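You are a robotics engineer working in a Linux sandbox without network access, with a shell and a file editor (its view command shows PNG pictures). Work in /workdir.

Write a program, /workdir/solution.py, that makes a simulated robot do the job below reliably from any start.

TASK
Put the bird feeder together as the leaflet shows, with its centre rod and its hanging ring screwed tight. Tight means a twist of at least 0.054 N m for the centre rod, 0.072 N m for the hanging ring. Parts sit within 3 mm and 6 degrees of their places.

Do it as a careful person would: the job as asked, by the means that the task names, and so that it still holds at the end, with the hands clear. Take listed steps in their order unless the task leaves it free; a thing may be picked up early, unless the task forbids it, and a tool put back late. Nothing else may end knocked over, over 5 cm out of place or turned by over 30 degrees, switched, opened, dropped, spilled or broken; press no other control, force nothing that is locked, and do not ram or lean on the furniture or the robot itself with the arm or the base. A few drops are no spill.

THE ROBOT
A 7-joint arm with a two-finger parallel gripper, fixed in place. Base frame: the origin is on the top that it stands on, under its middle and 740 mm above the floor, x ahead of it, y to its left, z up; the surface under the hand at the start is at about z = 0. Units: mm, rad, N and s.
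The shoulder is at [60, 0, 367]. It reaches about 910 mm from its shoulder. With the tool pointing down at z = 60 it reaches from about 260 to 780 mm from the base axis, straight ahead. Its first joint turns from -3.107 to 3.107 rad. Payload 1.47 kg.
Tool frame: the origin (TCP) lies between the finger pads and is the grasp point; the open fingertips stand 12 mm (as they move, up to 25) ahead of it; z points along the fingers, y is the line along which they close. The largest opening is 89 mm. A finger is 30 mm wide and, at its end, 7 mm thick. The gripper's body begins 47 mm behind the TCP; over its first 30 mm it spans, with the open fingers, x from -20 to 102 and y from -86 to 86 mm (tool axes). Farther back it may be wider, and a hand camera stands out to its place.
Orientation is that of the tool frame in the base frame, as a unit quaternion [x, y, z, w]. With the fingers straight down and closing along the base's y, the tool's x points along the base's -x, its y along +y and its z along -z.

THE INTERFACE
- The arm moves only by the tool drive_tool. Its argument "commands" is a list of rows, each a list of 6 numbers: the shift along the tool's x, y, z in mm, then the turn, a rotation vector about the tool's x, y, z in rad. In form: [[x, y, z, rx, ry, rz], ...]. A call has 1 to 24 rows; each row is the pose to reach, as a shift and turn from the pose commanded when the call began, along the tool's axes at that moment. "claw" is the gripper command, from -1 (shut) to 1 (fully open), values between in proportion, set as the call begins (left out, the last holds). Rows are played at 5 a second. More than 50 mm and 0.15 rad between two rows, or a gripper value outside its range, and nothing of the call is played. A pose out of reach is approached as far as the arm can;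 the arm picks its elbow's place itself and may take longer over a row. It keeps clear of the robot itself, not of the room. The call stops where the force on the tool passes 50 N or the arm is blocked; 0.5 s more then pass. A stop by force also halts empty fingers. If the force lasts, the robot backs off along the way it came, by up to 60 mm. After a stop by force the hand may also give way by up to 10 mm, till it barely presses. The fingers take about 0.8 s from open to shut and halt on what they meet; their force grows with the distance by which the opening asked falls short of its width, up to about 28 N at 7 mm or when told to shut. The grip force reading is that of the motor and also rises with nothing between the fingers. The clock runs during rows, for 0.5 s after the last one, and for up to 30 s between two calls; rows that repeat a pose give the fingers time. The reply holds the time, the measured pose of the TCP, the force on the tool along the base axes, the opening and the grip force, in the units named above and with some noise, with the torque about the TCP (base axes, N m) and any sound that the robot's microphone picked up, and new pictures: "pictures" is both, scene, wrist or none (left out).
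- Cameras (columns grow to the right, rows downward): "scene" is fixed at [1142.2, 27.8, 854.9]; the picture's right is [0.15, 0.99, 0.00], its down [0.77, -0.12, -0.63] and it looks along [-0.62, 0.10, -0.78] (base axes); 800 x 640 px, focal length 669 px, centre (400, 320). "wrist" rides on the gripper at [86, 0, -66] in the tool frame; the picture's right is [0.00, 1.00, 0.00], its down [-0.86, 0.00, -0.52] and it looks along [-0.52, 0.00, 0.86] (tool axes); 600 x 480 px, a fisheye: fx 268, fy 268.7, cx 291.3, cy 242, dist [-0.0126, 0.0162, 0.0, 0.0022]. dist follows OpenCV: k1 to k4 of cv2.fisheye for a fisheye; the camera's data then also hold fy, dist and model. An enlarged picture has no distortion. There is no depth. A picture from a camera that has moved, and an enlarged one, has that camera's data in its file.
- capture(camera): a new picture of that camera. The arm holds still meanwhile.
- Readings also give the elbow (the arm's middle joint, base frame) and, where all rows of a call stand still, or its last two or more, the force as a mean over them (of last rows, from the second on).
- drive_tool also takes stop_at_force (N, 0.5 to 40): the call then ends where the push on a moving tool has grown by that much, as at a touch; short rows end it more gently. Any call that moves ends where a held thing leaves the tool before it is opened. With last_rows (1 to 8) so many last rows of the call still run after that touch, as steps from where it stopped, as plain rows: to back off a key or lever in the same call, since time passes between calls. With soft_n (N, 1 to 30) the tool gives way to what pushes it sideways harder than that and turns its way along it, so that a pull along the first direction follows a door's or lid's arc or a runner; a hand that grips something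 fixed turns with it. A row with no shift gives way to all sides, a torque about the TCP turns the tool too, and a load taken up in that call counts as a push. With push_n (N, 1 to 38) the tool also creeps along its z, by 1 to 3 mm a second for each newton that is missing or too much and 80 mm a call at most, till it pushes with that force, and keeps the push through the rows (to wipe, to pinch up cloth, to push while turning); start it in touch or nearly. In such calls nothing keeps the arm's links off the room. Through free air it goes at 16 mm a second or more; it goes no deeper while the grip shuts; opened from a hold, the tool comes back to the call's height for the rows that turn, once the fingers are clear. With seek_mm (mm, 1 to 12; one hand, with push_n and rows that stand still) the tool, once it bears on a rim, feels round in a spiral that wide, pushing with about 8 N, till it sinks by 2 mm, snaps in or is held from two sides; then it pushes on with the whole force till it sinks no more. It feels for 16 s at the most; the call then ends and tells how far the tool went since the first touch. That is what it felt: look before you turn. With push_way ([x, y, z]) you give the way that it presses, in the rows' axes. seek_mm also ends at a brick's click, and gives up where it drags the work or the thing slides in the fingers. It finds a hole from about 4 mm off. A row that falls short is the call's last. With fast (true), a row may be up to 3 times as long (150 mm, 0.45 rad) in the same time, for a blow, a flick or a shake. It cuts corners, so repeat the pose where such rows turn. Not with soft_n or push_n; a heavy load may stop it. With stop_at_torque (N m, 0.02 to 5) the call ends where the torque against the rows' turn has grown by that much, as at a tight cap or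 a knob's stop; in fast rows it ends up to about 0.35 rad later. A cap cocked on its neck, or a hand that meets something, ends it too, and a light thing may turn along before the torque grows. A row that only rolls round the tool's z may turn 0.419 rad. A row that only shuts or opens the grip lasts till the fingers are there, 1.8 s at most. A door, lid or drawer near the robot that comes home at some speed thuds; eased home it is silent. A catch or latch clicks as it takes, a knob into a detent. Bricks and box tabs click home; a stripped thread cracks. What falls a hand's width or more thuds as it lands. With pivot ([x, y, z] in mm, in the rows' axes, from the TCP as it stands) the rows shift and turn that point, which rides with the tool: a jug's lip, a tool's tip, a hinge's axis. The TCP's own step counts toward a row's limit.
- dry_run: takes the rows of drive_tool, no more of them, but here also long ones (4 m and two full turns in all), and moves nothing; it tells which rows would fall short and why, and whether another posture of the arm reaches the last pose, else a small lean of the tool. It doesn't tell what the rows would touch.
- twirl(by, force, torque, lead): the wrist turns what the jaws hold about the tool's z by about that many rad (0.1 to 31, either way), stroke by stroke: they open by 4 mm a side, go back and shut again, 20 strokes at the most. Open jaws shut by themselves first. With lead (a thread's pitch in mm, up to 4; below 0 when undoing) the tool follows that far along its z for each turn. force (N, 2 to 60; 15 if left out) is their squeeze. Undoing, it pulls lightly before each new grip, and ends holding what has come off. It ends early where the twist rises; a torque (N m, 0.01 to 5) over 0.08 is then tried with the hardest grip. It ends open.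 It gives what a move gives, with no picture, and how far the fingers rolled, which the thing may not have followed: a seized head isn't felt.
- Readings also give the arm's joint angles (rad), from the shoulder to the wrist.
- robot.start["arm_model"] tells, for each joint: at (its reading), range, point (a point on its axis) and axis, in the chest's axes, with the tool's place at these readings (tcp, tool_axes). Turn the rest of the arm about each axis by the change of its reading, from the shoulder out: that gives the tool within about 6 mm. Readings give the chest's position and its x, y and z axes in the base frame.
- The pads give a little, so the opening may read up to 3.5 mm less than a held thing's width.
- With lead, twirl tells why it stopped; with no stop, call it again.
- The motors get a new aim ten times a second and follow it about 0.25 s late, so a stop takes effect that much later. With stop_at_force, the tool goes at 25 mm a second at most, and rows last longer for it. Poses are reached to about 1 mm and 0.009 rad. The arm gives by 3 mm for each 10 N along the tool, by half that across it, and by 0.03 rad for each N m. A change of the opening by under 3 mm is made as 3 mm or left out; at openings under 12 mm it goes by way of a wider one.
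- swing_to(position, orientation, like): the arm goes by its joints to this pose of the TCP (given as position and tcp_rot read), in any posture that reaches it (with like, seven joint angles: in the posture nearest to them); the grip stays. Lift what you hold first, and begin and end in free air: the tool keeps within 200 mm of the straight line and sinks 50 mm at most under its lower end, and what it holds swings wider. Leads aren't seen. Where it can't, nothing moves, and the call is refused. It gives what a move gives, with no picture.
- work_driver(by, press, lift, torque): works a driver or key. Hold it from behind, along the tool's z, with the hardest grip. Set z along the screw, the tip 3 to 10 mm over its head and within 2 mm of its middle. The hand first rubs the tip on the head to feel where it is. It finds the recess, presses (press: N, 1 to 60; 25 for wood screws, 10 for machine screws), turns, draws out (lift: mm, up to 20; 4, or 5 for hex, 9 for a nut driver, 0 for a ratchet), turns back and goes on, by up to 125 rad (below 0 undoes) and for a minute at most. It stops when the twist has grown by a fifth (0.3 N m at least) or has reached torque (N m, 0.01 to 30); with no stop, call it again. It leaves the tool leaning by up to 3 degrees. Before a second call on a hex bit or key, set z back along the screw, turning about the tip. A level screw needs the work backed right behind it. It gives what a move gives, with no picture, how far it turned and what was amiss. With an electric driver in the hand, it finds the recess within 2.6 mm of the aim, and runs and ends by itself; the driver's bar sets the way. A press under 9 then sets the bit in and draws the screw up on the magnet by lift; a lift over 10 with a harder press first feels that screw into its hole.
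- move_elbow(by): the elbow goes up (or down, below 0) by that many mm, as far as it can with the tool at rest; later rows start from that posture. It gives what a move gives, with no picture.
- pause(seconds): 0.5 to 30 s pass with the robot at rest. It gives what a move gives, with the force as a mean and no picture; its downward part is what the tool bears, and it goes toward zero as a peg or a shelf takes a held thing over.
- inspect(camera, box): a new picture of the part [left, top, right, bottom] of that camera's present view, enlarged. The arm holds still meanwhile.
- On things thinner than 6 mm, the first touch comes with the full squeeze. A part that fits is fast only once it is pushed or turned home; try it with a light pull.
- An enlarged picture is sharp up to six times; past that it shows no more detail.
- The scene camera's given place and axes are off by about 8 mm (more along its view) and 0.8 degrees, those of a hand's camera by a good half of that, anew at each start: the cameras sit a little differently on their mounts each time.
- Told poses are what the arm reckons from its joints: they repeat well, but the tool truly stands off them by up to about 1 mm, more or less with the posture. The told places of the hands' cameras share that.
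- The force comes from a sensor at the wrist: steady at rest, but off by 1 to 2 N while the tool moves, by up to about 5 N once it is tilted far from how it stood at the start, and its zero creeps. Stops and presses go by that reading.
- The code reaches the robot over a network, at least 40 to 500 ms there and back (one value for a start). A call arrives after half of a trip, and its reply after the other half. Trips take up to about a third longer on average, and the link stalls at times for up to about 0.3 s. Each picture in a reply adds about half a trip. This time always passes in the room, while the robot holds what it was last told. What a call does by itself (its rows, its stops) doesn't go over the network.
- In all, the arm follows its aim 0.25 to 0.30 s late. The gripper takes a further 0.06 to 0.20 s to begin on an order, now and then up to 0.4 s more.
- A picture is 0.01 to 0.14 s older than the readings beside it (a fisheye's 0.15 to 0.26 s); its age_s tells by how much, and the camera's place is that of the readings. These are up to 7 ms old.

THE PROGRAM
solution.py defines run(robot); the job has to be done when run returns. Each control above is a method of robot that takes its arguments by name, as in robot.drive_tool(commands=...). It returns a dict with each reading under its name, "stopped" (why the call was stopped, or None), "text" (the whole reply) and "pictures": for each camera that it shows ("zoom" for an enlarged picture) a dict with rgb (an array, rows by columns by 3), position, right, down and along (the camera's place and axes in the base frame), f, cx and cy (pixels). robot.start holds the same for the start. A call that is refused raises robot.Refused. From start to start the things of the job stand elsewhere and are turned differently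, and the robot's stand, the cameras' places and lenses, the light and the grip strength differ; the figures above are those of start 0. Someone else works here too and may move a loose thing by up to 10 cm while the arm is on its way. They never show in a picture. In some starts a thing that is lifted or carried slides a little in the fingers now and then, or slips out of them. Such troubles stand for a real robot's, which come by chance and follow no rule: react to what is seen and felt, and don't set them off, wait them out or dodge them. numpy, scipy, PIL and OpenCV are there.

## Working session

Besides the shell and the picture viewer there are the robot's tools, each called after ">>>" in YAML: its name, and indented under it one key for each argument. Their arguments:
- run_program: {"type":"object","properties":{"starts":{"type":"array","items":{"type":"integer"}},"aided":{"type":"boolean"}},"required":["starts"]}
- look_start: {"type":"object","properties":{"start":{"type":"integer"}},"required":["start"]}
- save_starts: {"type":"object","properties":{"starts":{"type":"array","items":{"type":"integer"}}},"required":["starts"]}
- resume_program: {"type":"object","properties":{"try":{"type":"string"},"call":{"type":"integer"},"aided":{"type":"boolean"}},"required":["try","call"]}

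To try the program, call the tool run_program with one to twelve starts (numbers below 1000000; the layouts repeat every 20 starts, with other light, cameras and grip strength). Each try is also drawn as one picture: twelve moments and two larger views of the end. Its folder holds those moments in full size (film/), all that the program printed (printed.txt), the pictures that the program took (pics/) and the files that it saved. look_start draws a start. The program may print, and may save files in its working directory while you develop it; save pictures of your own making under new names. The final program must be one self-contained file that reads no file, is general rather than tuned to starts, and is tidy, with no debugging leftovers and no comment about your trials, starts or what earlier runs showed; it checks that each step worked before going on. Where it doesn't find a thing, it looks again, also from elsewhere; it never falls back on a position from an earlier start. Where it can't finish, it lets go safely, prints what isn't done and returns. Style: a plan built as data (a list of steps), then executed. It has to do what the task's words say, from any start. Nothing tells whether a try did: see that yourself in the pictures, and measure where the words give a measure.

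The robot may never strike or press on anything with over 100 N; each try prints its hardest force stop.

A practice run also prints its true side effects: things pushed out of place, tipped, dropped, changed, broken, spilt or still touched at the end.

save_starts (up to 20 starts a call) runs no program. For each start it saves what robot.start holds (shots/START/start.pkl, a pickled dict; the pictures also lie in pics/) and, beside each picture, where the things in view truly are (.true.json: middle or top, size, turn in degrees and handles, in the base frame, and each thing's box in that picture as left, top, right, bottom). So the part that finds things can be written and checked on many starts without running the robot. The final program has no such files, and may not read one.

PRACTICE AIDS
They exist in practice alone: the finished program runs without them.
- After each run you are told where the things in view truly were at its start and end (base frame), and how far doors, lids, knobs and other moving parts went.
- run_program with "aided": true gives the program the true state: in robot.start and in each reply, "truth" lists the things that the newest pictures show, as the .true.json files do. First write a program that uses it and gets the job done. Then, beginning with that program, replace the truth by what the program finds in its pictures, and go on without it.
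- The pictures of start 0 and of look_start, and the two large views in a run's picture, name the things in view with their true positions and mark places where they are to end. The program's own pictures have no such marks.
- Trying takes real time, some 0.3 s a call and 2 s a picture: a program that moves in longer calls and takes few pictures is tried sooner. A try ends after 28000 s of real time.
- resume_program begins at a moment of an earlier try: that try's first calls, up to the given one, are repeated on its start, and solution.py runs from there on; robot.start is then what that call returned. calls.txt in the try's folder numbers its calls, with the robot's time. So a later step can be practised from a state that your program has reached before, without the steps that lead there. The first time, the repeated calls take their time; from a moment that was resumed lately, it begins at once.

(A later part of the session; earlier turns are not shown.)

```bash
cd /workdir; sed -n 1,60p runs/027_start96/dbg.log | cut -c1-220 | tail -32; echo; sed -n 24,52p runs/027_start96/calls.log | cut -c1-700
```

```text
#26 p9   loose 0.93 [730.04 -26.83   4.   -17.84   0.  ] True
#26 p9 spot cone 0.93 [730.04 -26.83   4.   -17.84   0.  ]
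#26 p9 !! == survey call 26 real 157
#26 p9 plan rod 1 final grip 0 [294.83 392.13 151.85  60.11]
#30 p10 confirm rod 1 0.96 [-0.57 -0.08  0.    3.78]
#33 p10 gap 9.6 [-0.1 -0.4  0.1]
#40 p12 follow base 0.85 [ 0.22 -0.04  0.63  0.28]
#41 p13 side view 0.89 [0.99 1.09 1.31] [-7.27 -0.39  2.72]
#41 p13 merits [[8.0, 11.0], [10.0, 11.0], [8.0, 5.0], [21.0, 14.0], [14.0, 9.0], [8.0, 13.0], [15.0, 11.0], [-4.0, 12.0], [20.0, 12.0], [6.0, 6.0], [13.0, 10.0], [3.0, 3.0], [16.0, 18.0], [6.0, 0.0], [16.0, 12.0]] [11.4
#41 p13 load 0.86 [-0.37 -4.31 -0.04] [ 0.09  0.   -0.95] ['0.85/81', '0.86/69']
#43 p13 lower [ 2.48  0.97 28.18] [-2.9 -1.5  2.4]
#45 p13 lower [ 1.87 -0.38 28.28] [-0.1 -0.2  0.8]
#47 p13 lower [ 0.94 -0.95 28.38] [0.1 0.  0.3]
#49 p13 lower [ 0.04 -0.42 28.48] [-0.1 -0.3  0.3]
#51 p13 lower [ 0.84 -1.02 28.68] [ 0.  -0.2  0.7]
#53 p13 lower [ 1.94 -0.12 28.58] [ 0.1 -0.2  0.5]
#55 p13 lower [ 0.84  0.68 28.48] [ 0.  -0.5  0.6]
#57 p13 lower [-1.98 -0.63 28.68] [0.5 0.2 0.1]
#59 p13 lower [-0.3  -1.8  28.58] [0.2 0.1 0.1]
#61 p13 lower [-0.14 -2.79 28.78] [0.2 0.2 0.4]
#63 p13 lower [ 1.14 -2.31 28.58] [0.  0.3 0.3]
#65 p13 lower [ 2.5  -0.8  28.68] [0.1 0.4 0. ]
#67 p13 lower [ 1.24  0.49 28.88] [ 0.5 -0.3  0. ]
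#69 p13 lower [-0.05  0.77 28.68] [ 0.2 -0.3  0.4]
#71 p13 lower [-1.34  0.89 28.78] [ 0.3 -0.7  0.6]
#71 p13 !! rod 1: the part does not go in
#75 p15 follow base 0.83 [-0.28 -0.26  0.24  0.28]
#76 p16 side view 0.89 [0.82 1.07 1.37] [-2.92  2.85  2.77]
#76 p16 merits [[18.0, 16.0], [24.0, 15.0], [17.0, 11.0], [0.0, 12.0], [16.0, 16.0], [7.0, 13.0], [10.0, 11.0], [2.0, 10.0], [15.0, 20.0], [19.0, 12.0], [14.0, 14.0], [13.0, 13.0], [2.0, 16.0], [13.0, 14.0], [-6.0, 12.0]
#76 p16 load 0.86 [ 0.1  -0.04  0.09] [ 0.05 -0.   -0.04] ['0.83/78', '0.89/61']
#78 p16 lower [16.34  0.81 28.59] [-0.2  0.   1.8]
#80 p16 lower [ 3.35  0.02 28.9 ] [-0.4  0.   0.8]

24 swing_to {'position': [732.2333651375051, -176.69052669973476, 275.77726441048196]} 0  -> 65.5 [732.2, -177.2, 276.3] f [0.3, -0.2, 0.1] m [0.03, 0.05, -0.01] gap 88.8 q [-0.14  0.75 -0.09  1.16 -0.17  1.1   1.07] [] 4.9s
25 drive_tool {'claw': 1.0} 2 [0. 0. 0. 0. 0. 0.] -> 66.5 [732.1, -177.0, 275.9] f [0.1, -0.5, -0.1] m [0.07, 0.02, 0.01] gap 88.8 q [-0.14  0.75 -0.09  1.16 -0.17  1.1   1.07] ['mean force: [0.21, -0.28, -0.12]'] 1.7s
26 inspect {'camera': 'wrist', 'box': [116, 58, 455, 398]} pic 9
27 drive_tool {'claw': -0.550561797752809} 2 [0. 0. 0. 0. 0. 0.] -> 85.3 [732.1, -177.0, 275.8] f [0.2, -0.2, 0.0] m [0.03, 0.03, 0.0] gap 20.1 q [-0.14  0.75 -0.09  1.16 -0.17  1.1   1.07] ['mean force: [0.22, -0.28, -0.07]'] 20.2s
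28 swing_to {'position': [294.8291704043995, 392.12905051780797, 213.85435260760988]} 0  -> 88.2 [296.4, 391.5, 213.7] f [-0.2, -0.3, 0.1] m [0.04, -0.02, 0.0] gap 20.1 q [ 1.02  0.12  0.01  2.25 -0.01  0.78 -0.02] [] 3.9s
29 drive_tool {} 1 [0. 0. 0. 0. 0. 0.] -> 89.8 [295.2, 391.9, 213.7] f [0.2, -0.1, 0.0] m [0.0, 0.05, 0.0] gap 20.1 q [ 1.02  0.12  0.01  2.25 -0.01  0.78 -0.01] ['mean force: [0.0, -0.18, -0.01]'] 2.2s
30 inspect {'camera': 'wrist', 'box': [217, 151, 359, 293]} pic 10
31 drive_tool {} 1 [-0.36 -0.79 21.96  0.    0.   -0.07] -> 91.1 [293.8, 391.7, 191.3] f [0.2, -0.5, 0.0] m [0.08, 0.04, 0.01] gap 20.1 q [ 1.01  0.16  0.02  2.27 -0.01  0.71 -0.08] [] 1.2s
32 drive_tool {'stop_at_force': 7} 11 [ 0.08  0.03 39.92 -0.   -0.   -0.  ] -> 93.9 [293.7, 392.2, 151.7] f [0.0, 0.1, -0.1] m [-0.01, 0.01, 0.0] gap 20.1 q [ 1.01  0.25  0.02  2.29 -0.01  0.59 -0.07] [] 4.4s
33 drive_tool {'claw': -1.0} 2 [0. 0. 0. 0. 0. 0.] -> 95.3 [293.7, 392.1, 151.6] f [-0.1, -0.4, 0.1] m [0.05, -0.01, 0.01] gap 9.6 q [ 1.01  0.25  0.02  2.29 -0.01  0.59 -0.07] ['mean force: [0.13, -0.22, -0.06]'] 3.7s
34 drive_tool {'stop_at_force': 14} 8 [ -0.14  -0.34 -34.81  -0.     0.     0.  ] -> 97.5 [293.4, 392.4, 186.7] f [-0.2, -0.3, -0.8] m [0.04, -0.02, 0.0] gap 5.1 q [ 1.    0.17  0.03  2.28 -0.01  0.69 -0.07] [] 6.0s
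35 drive_tool {} 4 [   0.3    -0.22 -110.08    0.     -0.      0.  ] -> 99.1 [293.3, 392.0, 296.7] f [0.1, -0.1, -0.4] m [0.01, 0.03, 0.0] gap 5.1 q [ 0.99 -0.01  0.05  2.15  0.    1.01 -0.08] [] 5.3s
36 swing_to {'position': [505.25836447267903, 17.685463719860948, 301.6029735156385]} 0  -> 101.7 [505.6, 19.4, 301.8] f [-0.3, -0.2, -0.6] m [0.04, -0.04, 0.0] gap 5.1 q [ 0.05 -0.05 -0.01  2.17 -0.    1.02  0.02] [] 6.4s
37 drive_tool {} 4 [ -0.25   0.11 110.03   0.    -0.     0.  ] -> 103.1 [505.3, 18.1, 190.6] f [0.5, -2.1, -0.8] m [-0.03, 0.02, 0.0] gap 5.1 q [ 0.05  0.13 -0.01  2.31 -0.    0.7   0.02] [] 3.3s
38 drive_tool {} 1 [0. 0. 0. 0. 0. 0.] -> 103.9 [505.3, 18.6, 190.9] f [0.4, -2.2, -1.6] m [-0.03, 0.0, 0.01] gap 5.1 q [ 0.05  0.13 -0.01  2.31 -0.01  0.7   0.02] ['mean force: [0.44, -2.23, -1.21]'] 3.0s
39 inspect {'camera': 'wrist', 'box': [163, 140, 416, 393]} pic 11
40 inspect {'camera': 'wrist', 'box': [176, 62, 409, 295]} pic 12
41 inspect {'camera': 'scene', 'box': [264, 260, 412, 408]} pic 13
42 drive_tool {} 5 [ 0.65  0.07 20.45 -0.   -0.02 -0.  ] -> 108.7 [507.5, 18.1, 189.9] f [-17.2, -2.8, 37.1] m [-0.06, 0.38, 0.0] gap 5.7 q [ 0.05  0.14 -0.01  2.3   0.    0.7   0.02] [] 7.2s
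43 drive_tool {'stop_at_force': 8.0} 24 [-1.36  0.27 34.55 -0.   -0.01 -0.  ] -> 110.0 [507.5, 18.3, 190.1] f [-2.9, -1.5, 2.4] m [0.07, 0.06, 0.01] gap 5.1 q [ 0.05  0.14 -0.01  2.3   0.    0.71  0.02] ['stops so far: 1, the hardest at 52 N', 'stopped in row 4: the force on the tool passed its limit at 52 N (the readings are from after the stop); the commanded pose is now the measured one'] 4.1s
44 drive_tool {} 2 [-1.57  0.31 -2.66 -0.   -0.01 -0.02] -> 111.1 [506.4, 17.7, 190.5] f [0.9, -0.1, -4.1] m [0.08, 0.03, -0.01] gap 5.1 q [ 0.05  0.14 -0.01  2.29 -0.01  0.72  0.01] ['stops so far: 1, the hardest at 52 N'] 2.9s
45 drive_tool {'stop_at_force': 8.0} 24 [ 0.48 -0.13 35.41  0.    0.   -0.  ] -> 113.0 [508.3, 18.1, 190.2] f [-0.1, -0.2, 0.8] m [0.0, 0.01, 0.0] gap 5.1 q [ 0.05  0.15 -0.01  2.28 -0.01  0.73  0.01] ['stops so far: 1, the hardest at 52 N', "stopped in row 6: the force on the tool changed by as much as was asked; the commanded pose now lies on the row's line, as far along as the tool got"] 5.6s
46 drive_tool {} 2 [-0.44  0.04 -2.48  0.    0.    0.03] -> 114.8 [506.6, 16.7, 192.5] f [0.1, 0.2, -0.5] m [0.0, 0.01, 0.0] gap 5.1 q [ 0.05  0.14 -0.01  2.29  0.    0.73  0.03] ['stops so far: 1, the hardest at 52 N'] 4.3s
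47 drive_tool {'stop_at_force': 8.0} 24 [ 0.44 -0.25 35.77 -0.    0.   -0.  ] -> 116.6 [507.1, 16.4, 190.3] f [0.1, 0.0, 0.3] m [0.1, 0.0, 0.0] gap 5.1 q [ 0.05  0.15 -0.01  2.29  0.    0.72  0.02] ['stops so far: 1, the hardest at 52 N', "stopped in row 6: the force on the tool changed by as much as was asked; the commanded pose now lies on the row's line, as far along as the tool got"] 5.3s
48 drive_tool {} 2 [-1.18 -0.32 -2.49 -0.    0.   -0.01] -> 117.7 [505.2, 17.4, 192.2] f [0.0, -0.5, -0.5] m [0.07, 0.01, 0.0] gap 5.1 q [ 0.05  0.14 -0.01  2.3   0.    0.72  0.01] ['stops so far: 1, the hardest at 52 N'] 2.8s
49 drive_tool {'stop_at_force': 8.0} 24 [ 0.51 -0.15 35.8  -0.    0.    0.  ] -> 119.5 [506.2, 17.2, 190.4] f [-0.1, -0.3, 0.3] m [0.03, 0.01, 0.0] gap 5.1 q [ 0.05  0.14 -0.01  2.29  0.    0.72  0.01] ['stops so far: 1, the hardest at 52 N', "stopped in row 6: the force on the tool changed by as much as was asked; the commanded pose now lies on the row's line, as far along as the tool got"] 4.9s
50 drive_tool {} 2 [ 0.68  0.77 -2.51 -0.    0.    0.  ] -> 120.6 [505.6, 16.3, 192.9] f [0.1, -0.2, -0.6] m [0.03, 0.02, 0.01] gap 5.1 q [ 0.04  0.14 -0.01  2.29  0.    0.73  0.01] ['stops so far: 1, the hardest at 52 N'] 2.5s
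51 drive_tool {'stop_at_force': 8.0} 24 [ 0.59 -0.17 35.98 -0.    0.    0.  ] -> 122.4 [507.0, 16.6, 190.6] f [0.0, -0.2, 0.7] m [0.05, 0.02, 0.0] gap 5.1 q [ 0.05  0.14 -0.01  2.29  0.    0.72  0.01] ['stops so far: 1, the hardest at 52 N', "stopped in row 6: the force on the tool changed by as much as was asked; the commanded pose now lies on the row's line, as far along as the tool got"] 4.9s
52 drive_tool {} 2 [ 0.76 -1.01 -2.53 -0.    0.    0.  ] -> 123.5 [507.0, 17.3, 192.4] f [-0.2, -0.5, -0.5] m [0.06, -0.02, 0.0] gap 5.1 q [ 0.05  0.14 -0.01  2.29  0.    0.73  0.01] ['stops so far: 1, the hardest at 52 N'] 3.1s
```

```bash
cd /workdir; cat src/d_arm.py
```

```text
# ---------------------------------------------------------------- the arm

LINK_RADIUS = 58.0
LINE, SWING = "line", "swing"
ROUGHLY_KNOWN = {"leaflet": 12.0, "stand": 1.5}
GUIDES = ("base", "rack", "tray")
FIXED = ("stand", "mast", "room")


class Joints:
    """The arm's model: where its tool and links stand at given joint angles."""

    def __init__(self, start):
        model = start["arm_model"]
        chest = pose(start["chest position"], np.array(start["chest axes"]).T)
        self.points = carry(chest, model["point"])
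        self.axes = unit(np.array(model["axis"]) @ chest[:3, :3].T)
        self.tool = chest @ pose(model["tcp"], np.array(model["tool_axes"]).T)
        self.at = np.array(model["at"])
        self.low, self.high = np.array(model["range"]).T + [[0.08], [-0.08]]

    def forward(self, angles):
        """The tool's pose, and a point and the direction of each joint's axis."""
        rotation, shift, points, axes = np.eye(3), np.zeros(3), [], []
        for point, axis, angle in zip(self.points, self.axes, angles - self.at):
            points.append(rotation @ point + shift)
            axes.append(rotation @ axis)
            rotation = rotation @ turn(axis * angle)
            shift = points[-1] - rotation @ point
        return pose(shift, rotation) @ self.tool, np.array(points), np.array(axes)

    def bearing(self, point):
        return np.arctan2(*(point - self.points[0])[1::-1])

    def wrist_turn(self, tool):
        """About how far the last joint stands from its middle at a tool pose."""
        level = turn(np.cross(tool[:3, 2], -UP)) @ tool[:3, :3]
        return wrap(self.bearing(carry(tool, (0, 0, -200))) - heading(level))

    def solve(self, tool):
        """Joint angles for a tool pose with the elbow and the forearm about upright, or None."""
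        angles = np.array([self.bearing(carry(tool, (0, 0, -200))), 0, 0, 2.1, 0, 1.1, self.wrist_turn(tool)])
        upright = np.diag([0, 0, 0.02, 0, 0.012, 0, 0])
        for _ in range(25):
            now, points, axes = self.forward(angles)
            miss = np.r_[(tool - now)[:3, 3] / 300, cv2.Rodrigues(tool[:3, :3] @ now[:3, :3].T)[0][:, 0]]
            slopes = np.r_[np.cross(axes, now[:3, 3] - points).T / 300, axes.T, upright]
            step = np.linalg.solve(slopes.T @ slopes + 1e-4 * np.eye(7), slopes.T @ np.r_[miss, -upright @ angles])
            if norm(miss) < 3e-3 and norm(step) < 0.03:
                return angles
            angles = np.clip(angles + step * min(1.0, 0.5 / norm(step)), self.low, self.high)
        return None

    def strain(self, angles):
        """How awkward a posture is: near a joint's end, stretched out at elbow or wrist, or twisted."""
        room = np.minimum(angles - self.low, self.high - angles)
        stretch = max(0.75 - angles[3], 0) + max(0.35 - abs(angles[5]), 0)
        return np.maximum(0.45 - room, 0).sum() + stretch + 0.1 * (angles[2] ** 2 + angles[4] ** 2)

    def links(self, angles):
        """Points along the middle of the arm, from the shoulder to the hand; elbow and wrist bulge to one side."""
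        tool, points, axes = self.forward(angles)
        chain = [points[1], points[2], points[3], points[3] - 70 * axes[3], points[5] - 170 * axes[4],
                 points[5] - 50 * axes[5], points[5] + 15 * axes[5], carry(tool, (0, 0, -245)), carry(tool, (0, 0, -170))]
        return np.vstack([along(a, b, 30) for a, b in zip(chain, chain[1:])])


def between(start, goal, share):
    """The pose at a share of the straight way from start to goal."""
    return start @ pose(share * carry(inv(start), goal[:3, 3]), share * turn_of(inv(start) @ goal))


def distance(a, b):
    """How unlike two poses are, with a turn counted 100 mm out from its axis."""
    return apart(a, b) + 100 * norm(turn_of(inv(a) @ b))


def backed(tool, length):
    return tool @ pose((0, 0, -length))


class Arm:
    """Moves the arm, works the fingers and takes pictures. held is the part in the fingers, in the tool's frame."""

    def __init__(self, robot):
        self.robot = robot
        self.joints = Joints(robot.start)
        self.held = self.scene = None
        self.read(robot.start)
        self.mount = inv(self.tool) @ told_pose(robot.start["pictures"]["wrist"])
        self.lens = View(robot.start["pictures"]["wrist"])
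        self.tint = self.lens.tint

    def read(self, reply, way=()):
        """Takes in a reply. Rows count from the commanded pose, the aim: it is kept track of along their way."""
        self.tool = pose(reply["position"], Rotation.from_quat(reply["tcp_rot"]).as_matrix())
        if reply["stopped"]:
            way = [between(a, b, share) for a, b in zip(way, way[1:]) for share in np.linspace(0, 1, 21)]
            way = sorted(way, key=lambda at: -distance(at, self.tool))
        close = way and distance(way[-1], self.tool) < 6
        self.aim = between(way[-1], self.tool, 0.15) if close else self.tool
        self.angles = np.array(reply["joint angles"])
        self.opening = reply["finger_gap"]
        self.force, self.moment = np.array(reply["ft_force"]), np.array(reply["moment"])
        self.stopped = reply["stopped"]
        if self.held and self.opening < 1.2:
            self.held, place = None, self.load.centre
            raise Trouble("the part slipped out of the fingers", place)
        return reply

    @property
    def hand(self):
        return Body(hand_shape(round(self.opening)), self.tool)

    @property
    def load(self):
        """The part in the fingers, where it is now."""
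        return Body(self.held.shape, self.tool @ self.held.pose)

    def drive(self, rows, **options):
        rows = [[float(value) for value in row] for row in rows]
        way = [self.aim] + [self.aim @ pose(row[:3], row[3:]) for row in rows]
        return self.read(self.robot.drive_tool(commands=rows, **options), way)

    def line(self, goal, stride=35.0, rest=1, **options):
        """Goes straight to a pose; tells whether it got there without a stop."""
        while True:
            change = inv(self.aim) @ goal
            row = np.r_[change[:3, 3], turn_of(change)]
            count = int(max(norm(row[:3]) / stride, norm(row[3:]) / 0.13)) + 1
            shares = np.minimum(np.arange(1, count + rest + 1) / count, 1)[:24]
            self.drive(np.outer(shares, row), **options)
            if self.stopped or shares[-1] == 1:
                return not self.stopped

    def path(self, poses, **options):
        changes = [inv(self.aim) @ at for at in poses]
        self.drive([np.r_[change[:3, 3], turn_of(change)] for change in changes], **options)

    def roll(self, angle, position, stride, **options):
        """Turns the tool about its own z at a position close by, and rests."""
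        count = int(abs(angle) / stride) + 1
        shares = np.minimum(np.arange(count + 3) / count, 1)
        self.drive([np.r_[carry(inv(self.aim), position), 0, 0, share * angle] for share in shares], **options)

    def rest(self):
        """Lets the arm come to rest, so that its readings hold for a picture."""
        self.drive([np.zeros(6)])

    def swing(self, goal, angles):
        orientation = Rotation.from_matrix(goal[:3, :3]).as_quat()
        self.read(self.robot.swing_to(position=goal[:3, 3].tolist(), orientation=orientation.tolist(), like=angles.tolist()), [goal])

    def lift_elbow(self):
        self.read(self.robot.move_elbow(by=250))

    def fingers(self, opening):
        self.drive([np.zeros(6)] * 2, claw=float(np.clip(2 * opening / WIDEST - 1, -1, 1)))

    def enlarge(self, camera, lens, local, margin):
        """A camera's picture, enlarged around some points that are given in its own frame."""
        pixels = lens.pixels(local)
        half = np.clip(np.ptp(pixels, axis=0).max() / 2 + margin * lens.focal[0] / norm(local.mean(0)), 30, 190)
        middle = np.clip((pixels.min(0) + pixels.max(0)) / 2, half, lens.size - half)
        box = np.r_[middle - half, middle + half].astype(int).tolist()
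        return self.robot.inspect(camera=camera, box=box)["pictures"]["zoom"]

    def view(self, picture):
        """A picture that the hand camera has just taken."""
        return View(picture, self.tool, self.mount, [Body(hand_shape(round(self.opening), False), self.tool)], self.tint)

    def look(self, points, margin):
        """The hand camera's view of some points."""
        return self.view(self.enlarge("wrist", self.lens, carry(inv(self.tool @ self.mount), points), margin))

    def watch(self, points, margin):
        """The fixed camera's view of some points."""
        view = View(self.enlarge("scene", self.scene, carry(inv(self.scene.pose), points), margin), covers=[self.hand])
        view.pose = self.scene.pose
        return view


class Space:
    """What stands on the table, and the ways that keep clear of it."""

    def __init__(self, arm):
        self.arm, self.joints = arm, arm.joints
        self.things = {name: Body(SHAPES[name], np.eye(4)) for name in ("stand", "mast")}

    def others(self, *names):
        return [body for name, body in self.things.items() if name not in names]

    def bearer(self, point):
        """The name of the base or the tray that lies under a point, if any."""
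        low = (point * (1, 1, 0) + 2 * UP)[None]
        return next((name for name in GUIDES if self.things[name].distance(low)[0] < 0), None)

    def floor_at(self, point):
        bearer = self.bearer(point)
        return SHAPES[bearer].floor if bearer else 0.0

    def move(self, guide, place):
        """Notes a new place of the base or a tray, and so of all that stands on it."""
        change = level(place) @ inv(self.things[guide].pose)
        for body in [body for body in self.others("leaflet", *FIXED) if self.bearer(body.centre) == guide]:
            body.pose = change @ body.pose

    def clear(self, body, margin, skip=()):
        """Whether a body keeps a margin from the table and the things, and more from the leaflet."""
        if body.vertices[:, 2].min() < min(margin, 10):
            return False
        for name, other in self.things.items():
            need = margin + ROUGHLY_KNOWN.get(name, 0)
            if name not in skip and gap_between(body, other, need) < need:
                return False
        return True

    def vacant(self, kind, place, name):
        """Whether no part, the named one aside, is in the way of one of that kind at a pose."""
        body = Body(SHAPES[kind], place)
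        return all(gap_between(body, other, 0) > -1.5 and other.distance(carry(place, body.shape.core)).min() > -0.5
                   for other in self.others(name, *GUIDES))

    def steady(self, name, body):
        """Whether a loose part could rest as it is, with its middle over the points at which something bears it."""
        points = carry(body.pose, np.vstack([solid.points for solid in body.shape.solids]))
        gaps = np.min([points[:, 2], *(other.distance(points) for other in self.others(name, "leaflet"))], 0)
        feet = points[gaps < np.clip(gaps.min(), 0, 3) + 4] - body.centre
        return (feet @ around(UP, 16).T > -3).any(0).all()

    def links_clear(self, angles, margin):
        links, need = self.joints.links(angles), LINK_RADIUS + margin
        near = [body for body in self.others("stand") if norm(links - body.centre, axis=1).min() < body.shape.radius + need]
        return min([links[:, 2].min()] + [body.distance(links).min() for body in near]) > need

    def hand_clear(self, tool, opening, margin):
        """Whether the hand and its load are clear of everything at a pose."""
        held = self.arm.held
        bodies = [Body(hand_shape(round(opening)), tool)] + ([Body(held.shape, tool @ held.pose)] if held else [])
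        return all(self.clear(body, margin) for body in bodies)

    def free(self, tool, angles, opening, margin):
        return self.links_clear(angles, min(margin, 15)) and self.hand_clear(tool, opening, margin)

    def leg(self, start, angles, goal, refused):
        """How the arm can go from one pose to another: (manner, goal, its angles), or None.

        refused holds the poses that the robot would not swing to.
        """
        ends = self.joints.solve(goal)
        if ends is None:
            return None
        sliding = apart(start, goal) < 270 and norm(turn_of(inv(start) @ goal)) < 0.15
        straight = abs(ends - angles).max() < (1.8 if sliding else 0.7) and (sliding or abs(angles[2]) < 0.35)
        if not straight and any(distance(goal, other) < 1 for other in refused):
            return None
        length = max(apart(start, goal), 200 * abs(ends - angles).max())
        for share in np.linspace(0, 1, int(length / 18) + 2)[1:]:
            now = angles + share * (ends - angles)
            tool = between(start, goal, share) if straight else self.joints.forward(now)[0]
            margin = np.clip(0.25 * length * min(share, 1 - share), 3, 12 if straight else 30)
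            if not self.free(tool, now, self.arm.opening, margin):
                return None
        return LINE if straight else SWING, goal, ends

    def route(self, goal, refused):
        """The lowest and most direct way to a pose that is clear, as a list of legs."""
        start, known = self.arm.tool, {}

        def exits(tool):
            lifts = [(h, raised(tool, h)) for h in (0, 50, 110, 180, 260)]
            return lifts + [(h + 30, backed(tool, h)) for h in (70, 150) if tool[2, 2] > -0.98]

        middles = [(0, None)] + [(cost + 150, tool) for cost, tool in self.waypoints(start, goal)]
        ways = itertools.product(enumerate(exits(start)), enumerate(middles), enumerate(exits(goal)))
        for way in sorted(ways, key=lambda way: sum(cost for _, (cost, _) in way)):
            stops = [((k, index), tool) for k, (index, (_, tool)) in enumerate(way) if index] + [("goal", goal)]
            legs, name, tool, angles = [], "start", start, self.arm.angles
            for next_name, next_tool in stops:
                if (name, next_name) not in known:
                    known[name, next_name] = self.leg(tool, angles, next_tool, refused)
                if known[name, next_name] is None:
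                    break
                legs.append(known[name, next_name])
                name, (_, tool, angles) = next_name, legs[-1]
            else:
                return legs
        raise Trouble("there is no clear way for the arm")

    def waypoints(self, start, goal):
        """Poses high over the middle of the work, with the hand pointing down."""
        middle = self.things["base"].centre if "base" in self.things else start[:3, 3]
        bearing = self.joints.bearing(middle)
        yaw = bearing - (self.joints.wrist_turn(start) + self.joints.wrist_turn(goal)) / 2
        place = self.joints.points[0][:2] + 420 * np.array([np.cos(bearing), np.sin(bearing)])
        return [(z - 350, pose((*place, z), pointing_down(yaw))) for z in (350, 430, 520)]

    def travel(self, goal):
        """Goes through free air to a pose; where the robot refuses a swing, it takes a way without that one."""
        arm, refused = self.arm, []
        if abs(arm.angles[2]) > 0.35 and not self.links_clear(arm.angles, 15):
            arm.lift_elbow()
        for _ in range(8):
            legs = self.route(goal, refused)
            try:
                for manner, tool, angles in legs:
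                    if manner == SWING:
                        arm.swing(tool, angles)
                    else:
                        arm.line(tool, 45)
                    if arm.stopped or apart(arm.tool, tool) > 8:
                        raise Trouble(f"the arm stopped on its way: {arm.stopped}")
                return
            except arm.robot.Refused:
                dbg("swing refused", xyz(tool), angles)
                refused.append(tool)
        raise Trouble("the robot refused every way that was tried")
```

```bash
cd /workdir; cat src/g_job.py src/z_run.py
```

```text
# ---------------------------------------------------------------- the job

ATTEMPTS = 24
TOUCH = 8.0
PITCH = 1.0

# While screwing, the hand aims this much too low: its push keeps the base from turning along.
PRESS = 3.0

# Where a part that has landed on a rim is tried next.
POKES = [np.eye(4), spin(0.014), spin(-0.014),
         *(pose(way) for way in 0.9 * around(UP, 4)), *(pose(way) for way in 1.8 * around(UP, 8))]

# A thread is turned to an ample multiple of its least twist; if the fingers slip before, the lesser one will do.
AMPLE, ENOUGH = 1.75, 1.35


class Job:
    def __init__(self, robot):
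        self.arm = Arm(robot)
        self.space = Space(self.arm)
        self.things = self.space.things
        self.sight = Sight(self.arm, self.space)
        self.planner = Planner(self.space)
        self.move, self.misses, self.tight = None, 0, set()

    @property
    def grip(self):
        """The grip as the part now sits in the fingers."""
        return replace(self.move.grip, tool=inv(self.arm.held.pose))

    def withdraw(self):
        """Draws the hand, and what it holds, out from among the things."""
        arm = self.arm
        for _ in range(8):
            if self.space.hand_clear(arm.tool, arm.opening, 4):
                return
            arm.line(raised(arm.tool, 25) if arm.held else backed(arm.tool, 25), 5, stop_at_force=15)

    # Taking and letting go

    def hover(self, name, part, grip):
        """Goes to where the open fingers point at a part; part is its pose, turned to suit the grip."""
        self.things[name].pose = part
        if abs(self.arm.opening - grip.opening) > 3:
            self.arm.fingers(grip.opening)
        self.space.travel(backed(part @ grip.tool, HOVER))
        self.arm.rest()

    def reach(self, name, grip):
        arm, tool = self.arm, self.things[name].pose @ grip.tool
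        arm.line(backed(tool, 40), rest=0)
        if not arm.line(tool, 4, stop_at_force=7) and apart(arm.tool, tool) > 2.5:
            self.back_off(grip, "the fingers met something on their way")

    def clamp(self, name, grip):
        self.arm.fingers(KINDS[kind_of(name)].shut)
        dbg("gap", self.arm.opening, self.arm.force)
        if not -min(3.8, 0.6 * grip.width) < self.arm.opening - grip.width < 2.5:
            self.back_off(grip, "the fingers did not close on the part")

    def back_off(self, grip, complaint=None):
        """Opens the fingers and draws them back; with a complaint, that grip is trusted less from now on."""
        arm, tool = self.arm, self.arm.tool
        if arm.opening < grip.opening - 3:
            arm.fingers(grip.opening)
        arm.line(backed(tool, 25), 8, rest=0)
        arm.line(backed(tool, HOVER), rest=3)
        if complaint:
            self.planner.failed.append(tool)
            raise Trouble(complaint)

    def pick(self, step):
        """Takes the part, or else a spare one of its kind, and lifts it clear."""
        arm, name, things = self.arm, step.name, self.things
        if lean(things[name].pose) > KINDS[kind_of(name)].wobble + 0.06:
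            self.sight.study(name)
        self.move = move = self.planner.choose(step)
        if move is None:
            spares = [other for other in things if kind_of(other) == kind_of(name) and other not in self.sight.feeder]
            things.update(zip(spares, np.roll([things[other] for other in spares], 1)))
            raise Trouble("no grip is in reach")
        dbg("plan", name, "final" if move.place.final else move.place.guide, "grip", KINDS[kind_of(name)].grips.index(move.grip), xyz(move.start @ move.grip.tool)[:4])
        self.hover(name, move.start, move.grip)
        self.sight.confirm(name)
        if apart(things[name].pose, move.start) > 5:
            return
        lift = self.planner.lift(name)
        self.reach(name, move.grip)
        self.clamp(name, move.grip)
        arm.held = Body(things[name].shape, inv(arm.tool) @ things.pop(name).pose)
        arm.held.pose[1, 3] = inv(move.grip.tool)[1, 3]
        if not arm.line(shifted(arm.tool, lift), 5, stop_at_force=14):
            raise Trouble(f"the lift was stopped: {arm.stopped}")

    # Putting

    def aim(self, step):
        """Brings the part over its place and measures both; returns the pose that it is to end in."""
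        arm = self.arm
        for _ in range(4):
            place, seat = self.move.place, self.move.seat
            goal = self.planner.frame(place) @ seat
            tool = goal @ inv(arm.held.pose)
            self.space.travel(raised(tool, place.entry + 20))
            arm.rest()
            close = arm.look(np.r_[arm.load.vertices, raised(goal, place.entry)[:3, 3] + 30 * around(UP, 6)], 10)
            frame = self.planner.frame(place)
            if place.guide:
                frame = self.sight.follow(place.guide, [close, arm.look(self.sight.whole(place.guide).vertices, 10)])
            if frame is None:
                self.sight.relocate(place.guide)
                self.replan(step)
                continue
            views = [close, self.sight.side_view(place.guide, frame)]
            if not self.sight.measure_load(views, self.move.grip, doubted=self.misses > 1):
                arm.fingers(0)
                raise Trouble("the part does not show in the fingers")
            goal = frame @ seat
            if distance(goal @ inv(arm.held.pose), tool) < 8:
                return goal
            self.replan(step)
        raise Trouble("the part and its place do not keep still")

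    def replan(self, step, direct=True):
        """Plans anew for the part as it now sits in the fingers."""
        move = self.planner.choose(step, self.grip, direct)
        dbg("replan", move and (move.place.final, move.place.guide))
        if move is None:
            raise Trouble("no place is in reach with this grip")
        self.move = move

    def lower(self, goal, place, depth):
        """Lowers the part into its place.

        It feels for the seat by as much as depth. Where it lands on a rim, it is lifted off and tried a little aside.
        """
        arm, height, pokes = self.arm, place.entry + 3, list(POKES)
        while pokes:
            tried = goal @ pokes.pop(0)
            tool = tried @ inv(arm.held.pose)
            arm.line(raised(tool, height), 6)
            arm.line(raised(tool, -depth), 1.5, rest=0, stop_at_force=TOUCH)
            before, height = height, (arm.load.pose - goal)[2, 3]
            dbg("lower", (arm.load.pose - goal)[:3, 3], arm.force)
            if height < -5:
                raise Trouble("nothing bears the part in its place")
            if height < place.play:
                return
            if height < before - 7 and len(pokes) < len(POKES) - 1:
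                goal, pokes = tried, POKES[1:]
            height += 2.5
        raise Trouble("the part does not go in")

    def put(self, step):
        """Sets the part in its place, lets go and looks at it. After repeated misses it is set aside for a new grip."""
        arm, name = self.arm, step.name
        self.misses += 1
        if self.misses > 6:
            raise Trouble("the part was set down", self.set_down(name))
        if self.misses == 4:
            self.replan(step, direct=False)
        goal = self.aim(step)
        place, seat = self.move.place, self.move.seat
        self.lower(goal, place, 0 if place.drop or KINDS[kind_of(name)].shut else 8)
        if place.final and step.thread:
            seat = seat @ spin(-self.start_thread(name))
        self.things[name], arm.held, self.misses = arm.load, None, 0
        self.back_off(self.move.grip)
        if place.guide:
            self.sight.check(name, place.guide, raised(seat, -place.drop), place.entry + place.drop + 4)
        else:
            self.sight.study(name)

    def set_down(self, name):
        """Sets the part on a free spot just as it is held; returns where that was."""
        arm, bearing = self.arm, self.arm.joints.bearing
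        for spot in (place.seat[:3, 3] for place in self.planner.spots(name, 0, [0])):
            tool = spin(bearing(spot) - bearing(arm.tool[:3, 3])) @ arm.tool
            load = Body(arm.held.shape, tool @ arm.held.pose)
            tool = shifted(tool, spot + 15 * UP - (*load.centre[:2], load.vertices[:, 2].min()))
            angles = arm.joints.solve(tool)
            if angles is not None and self.space.free(tool, angles, self.move.grip.opening, 3):
                self.space.travel(raised(tool, 40))
                self.let_down()
                return spot
        raise Trouble("there is no room to set the part down")

    def let_down(self):
        """Lowers the part until something bears it, and lets go."""
        arm = self.arm
        arm.line(raised(arm.tool, -30 - arm.load.vertices[:, 2].min()), 2, stop_at_force=TOUCH)
        arm.held, self.misses = None, 0
        self.back_off(self.move.grip)

    # Screwing

    def start_thread(self, name):
        """Gives a part on its thread a first turn, as far as its grip allows; returns the angle."""
        arm, grip = self.arm, self.grip
        start = arm.aim @ arm.held.pose
        poses = [raised(start @ spin(-angle), -0.5 - PITCH * angle / (2 * np.pi)) for angle in np.arange(0, 1.5, 0.1)]
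        poses = poses[:1] + list(itertools.takewhile(lambda part: self.planner.effort(name, part, grip, UP) < 4, poses[1:]))
        arm.path([part @ grip.tool for part in poses], stop_at_force=12)
        dbg("start thread", len(poses), arm.force, arm.moment, arm.stopped)
        return heading(inv(arm.load.pose) @ start)

    def stroke(self, step, position, zero):
        """Turns to the end of the wrist's way, and on by small steps if the part resists; tells whether it is tight."""
        arm, twists = self.arm, []
        arm.roll(max(np.pi / 2 - arm.joints.wrist_turn(arm.aim), 0), position, 0.3, stop_at_torque=0.08)
        dbg("stroke", arm.tool[:3, 3] - position, arm.force, round(arm.moment[2] - zero, 3), "STOP" if arm.stopped else "")
        if not arm.stopped and arm.moment[2] - zero < 0.6 * step.twist:
            return False
        for _ in range(8):
            arm.roll(0.1, position, 0.3)
            twists.append(arm.moment[2] - zero)
            if sum(twist > AMPLE * step.twist for twist in twists) == 2:
                break
        dbg("twists", np.array(twists) * 1000)
        return np.mean(sorted(twists)[-3:]) > ENOUGH * step.twist

    def on_axis(self, name):
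        """A part's pose in the base's frame, set upright on the centre line."""
        local = inv(self.things["base"].pose) @ self.things[name].pose
        return pose(local[2, 3] * UP, (0, 0, heading(local)))

    def screw(self, step):
        """Screws a part home that stands on its thread, half a turn to each grip."""
        arm, name, part, base = self.arm, step.name, self.things[step.name], self.things["base"]
        grip, wrist_turn = KINDS[kind_of(name)].grips[0], arm.joints.wrist_turn
        around_it = replace(grip, width=2 * norm(part.shape.vertices[:, :2], axis=1).max())
        self.hover(name, self.planner.cheapest(name, base.pose @ self.on_axis(name), grip, UP)[1], grip)
        self.sight.check(name, "base", self.on_axis(name), 6)
        part = self.things[name]
        part.pose = base.pose @ self.on_axis(name)
        self.reach(name, grip)
        for _ in range(2 * step.thread + 10):
            zero, start, position = arm.moment[2], wrist_turn(arm.aim), (part.pose @ grip.tool)[:3, 3]
            self.clamp(name, grip)
            tight = self.stroke(step, position - PRESS * UP, zero)
            angle = wrist_turn(arm.aim) - start
            sunk = min(PITCH * angle / (2 * np.pi), (part.pose - step.seat)[2, 3])
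            part.pose = raised(part.pose @ spin(-angle), -sunk)
            if tight:
                dbg("tight with", (part.pose - step.seat)[2, 3].round(2), "mm left")
                self.back_off(around_it)
                self.sight.check(name, "base", level(self.on_axis(name), step.seat[2, 3]), step.thread + 2)
                if (self.things[name].pose - step.seat)[2, 3] > 2.6:
                    raise Trouble("the part is tight but not down")
                return self.tight.add(name)
            arm.fingers(around_it.opening)
            arm.roll(-np.pi * (wrist_turn(arm.aim) > 0.9), position - sunk * UP, 0.39)
        self.back_off(around_it, "the part does not get tight")

    # The steps

    def is_home(self, step):
        """Whether the part stands in its seat, or on its thread."""
        miss = inv(self.things["base"].pose @ step.seat) @ self.things[step.name].pose
        if step.thread:
            return norm(miss[:2, 3]) < 6 and lean(miss) < 0.2 and miss[2, 3] < step.thread + 3
        return norm(miss[:3, 3]) < 2.6 and lean(miss) < 0.07

    def survey(self):
        for _ in range(3):
            try:
                return self.sight.survey()
            except Trouble as trouble:
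                print(f"looking round: {trouble}")
        raise Trouble("the things of the job were not found")

    def fit(self, step):
        """Does whatever the part needs next, until it is in its place."""
        name = step.name
        clue = self.things["rack" if kind_of(name) in HOLDERS else "tray"].centre
        for _ in range(ATTEMPTS):
            try:
                self.withdraw()
                if self.arm.held:
                    self.put(step)
                elif name not in self.things:
                    self.sight.find(step, clue)
                elif not self.is_home(step):
                    self.pick(step)
                elif step.thread and name not in self.tight:
                    self.screw(step)
                else:
                    seat = level(self.on_axis(name), step.seat[2, 3]) if step.thread else step.seat
                    self.things[name].pose = self.things["base"].pose @ seat
                    return self.sight.feeder.append(name)
            except Trouble as trouble:
                print(f"{name}: {trouble}")
                clue = clue if trouble.place is None else trouble.place
        raise Trouble(f"the {name} could not be fitted")

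    def leave(self, name):
        """Sets down what is still in the fingers, on a free spot or else right below, and lifts the hand clear."""
        arm = self.arm
        with contextlib.suppress(Trouble):
            self.withdraw()
            if arm.held:
                self.set_down(name)
        with contextlib.suppress(Trouble):
            if arm.held:
                self.let_down()
        arm.line(raised(arm.tool, max(300 - arm.tool[2, 3], 0)), 5, stop_at_force=15)


def run(robot):
    job = Job(robot)
    undone = [step.name for step in PLAN]
    try:
        job.survey()
        for step in PLAN:
            job.fit(step)
            undone.remove(step.name)
        undone = job.sight.review()
    except (Trouble, robot.Refused) as trouble:
        print(f"stopped: {trouble}")
        job.leave(undone[0] if undone else None)
    print(f"not done: {', '.join(undone)}" if undone else "the feeder is complete")
```

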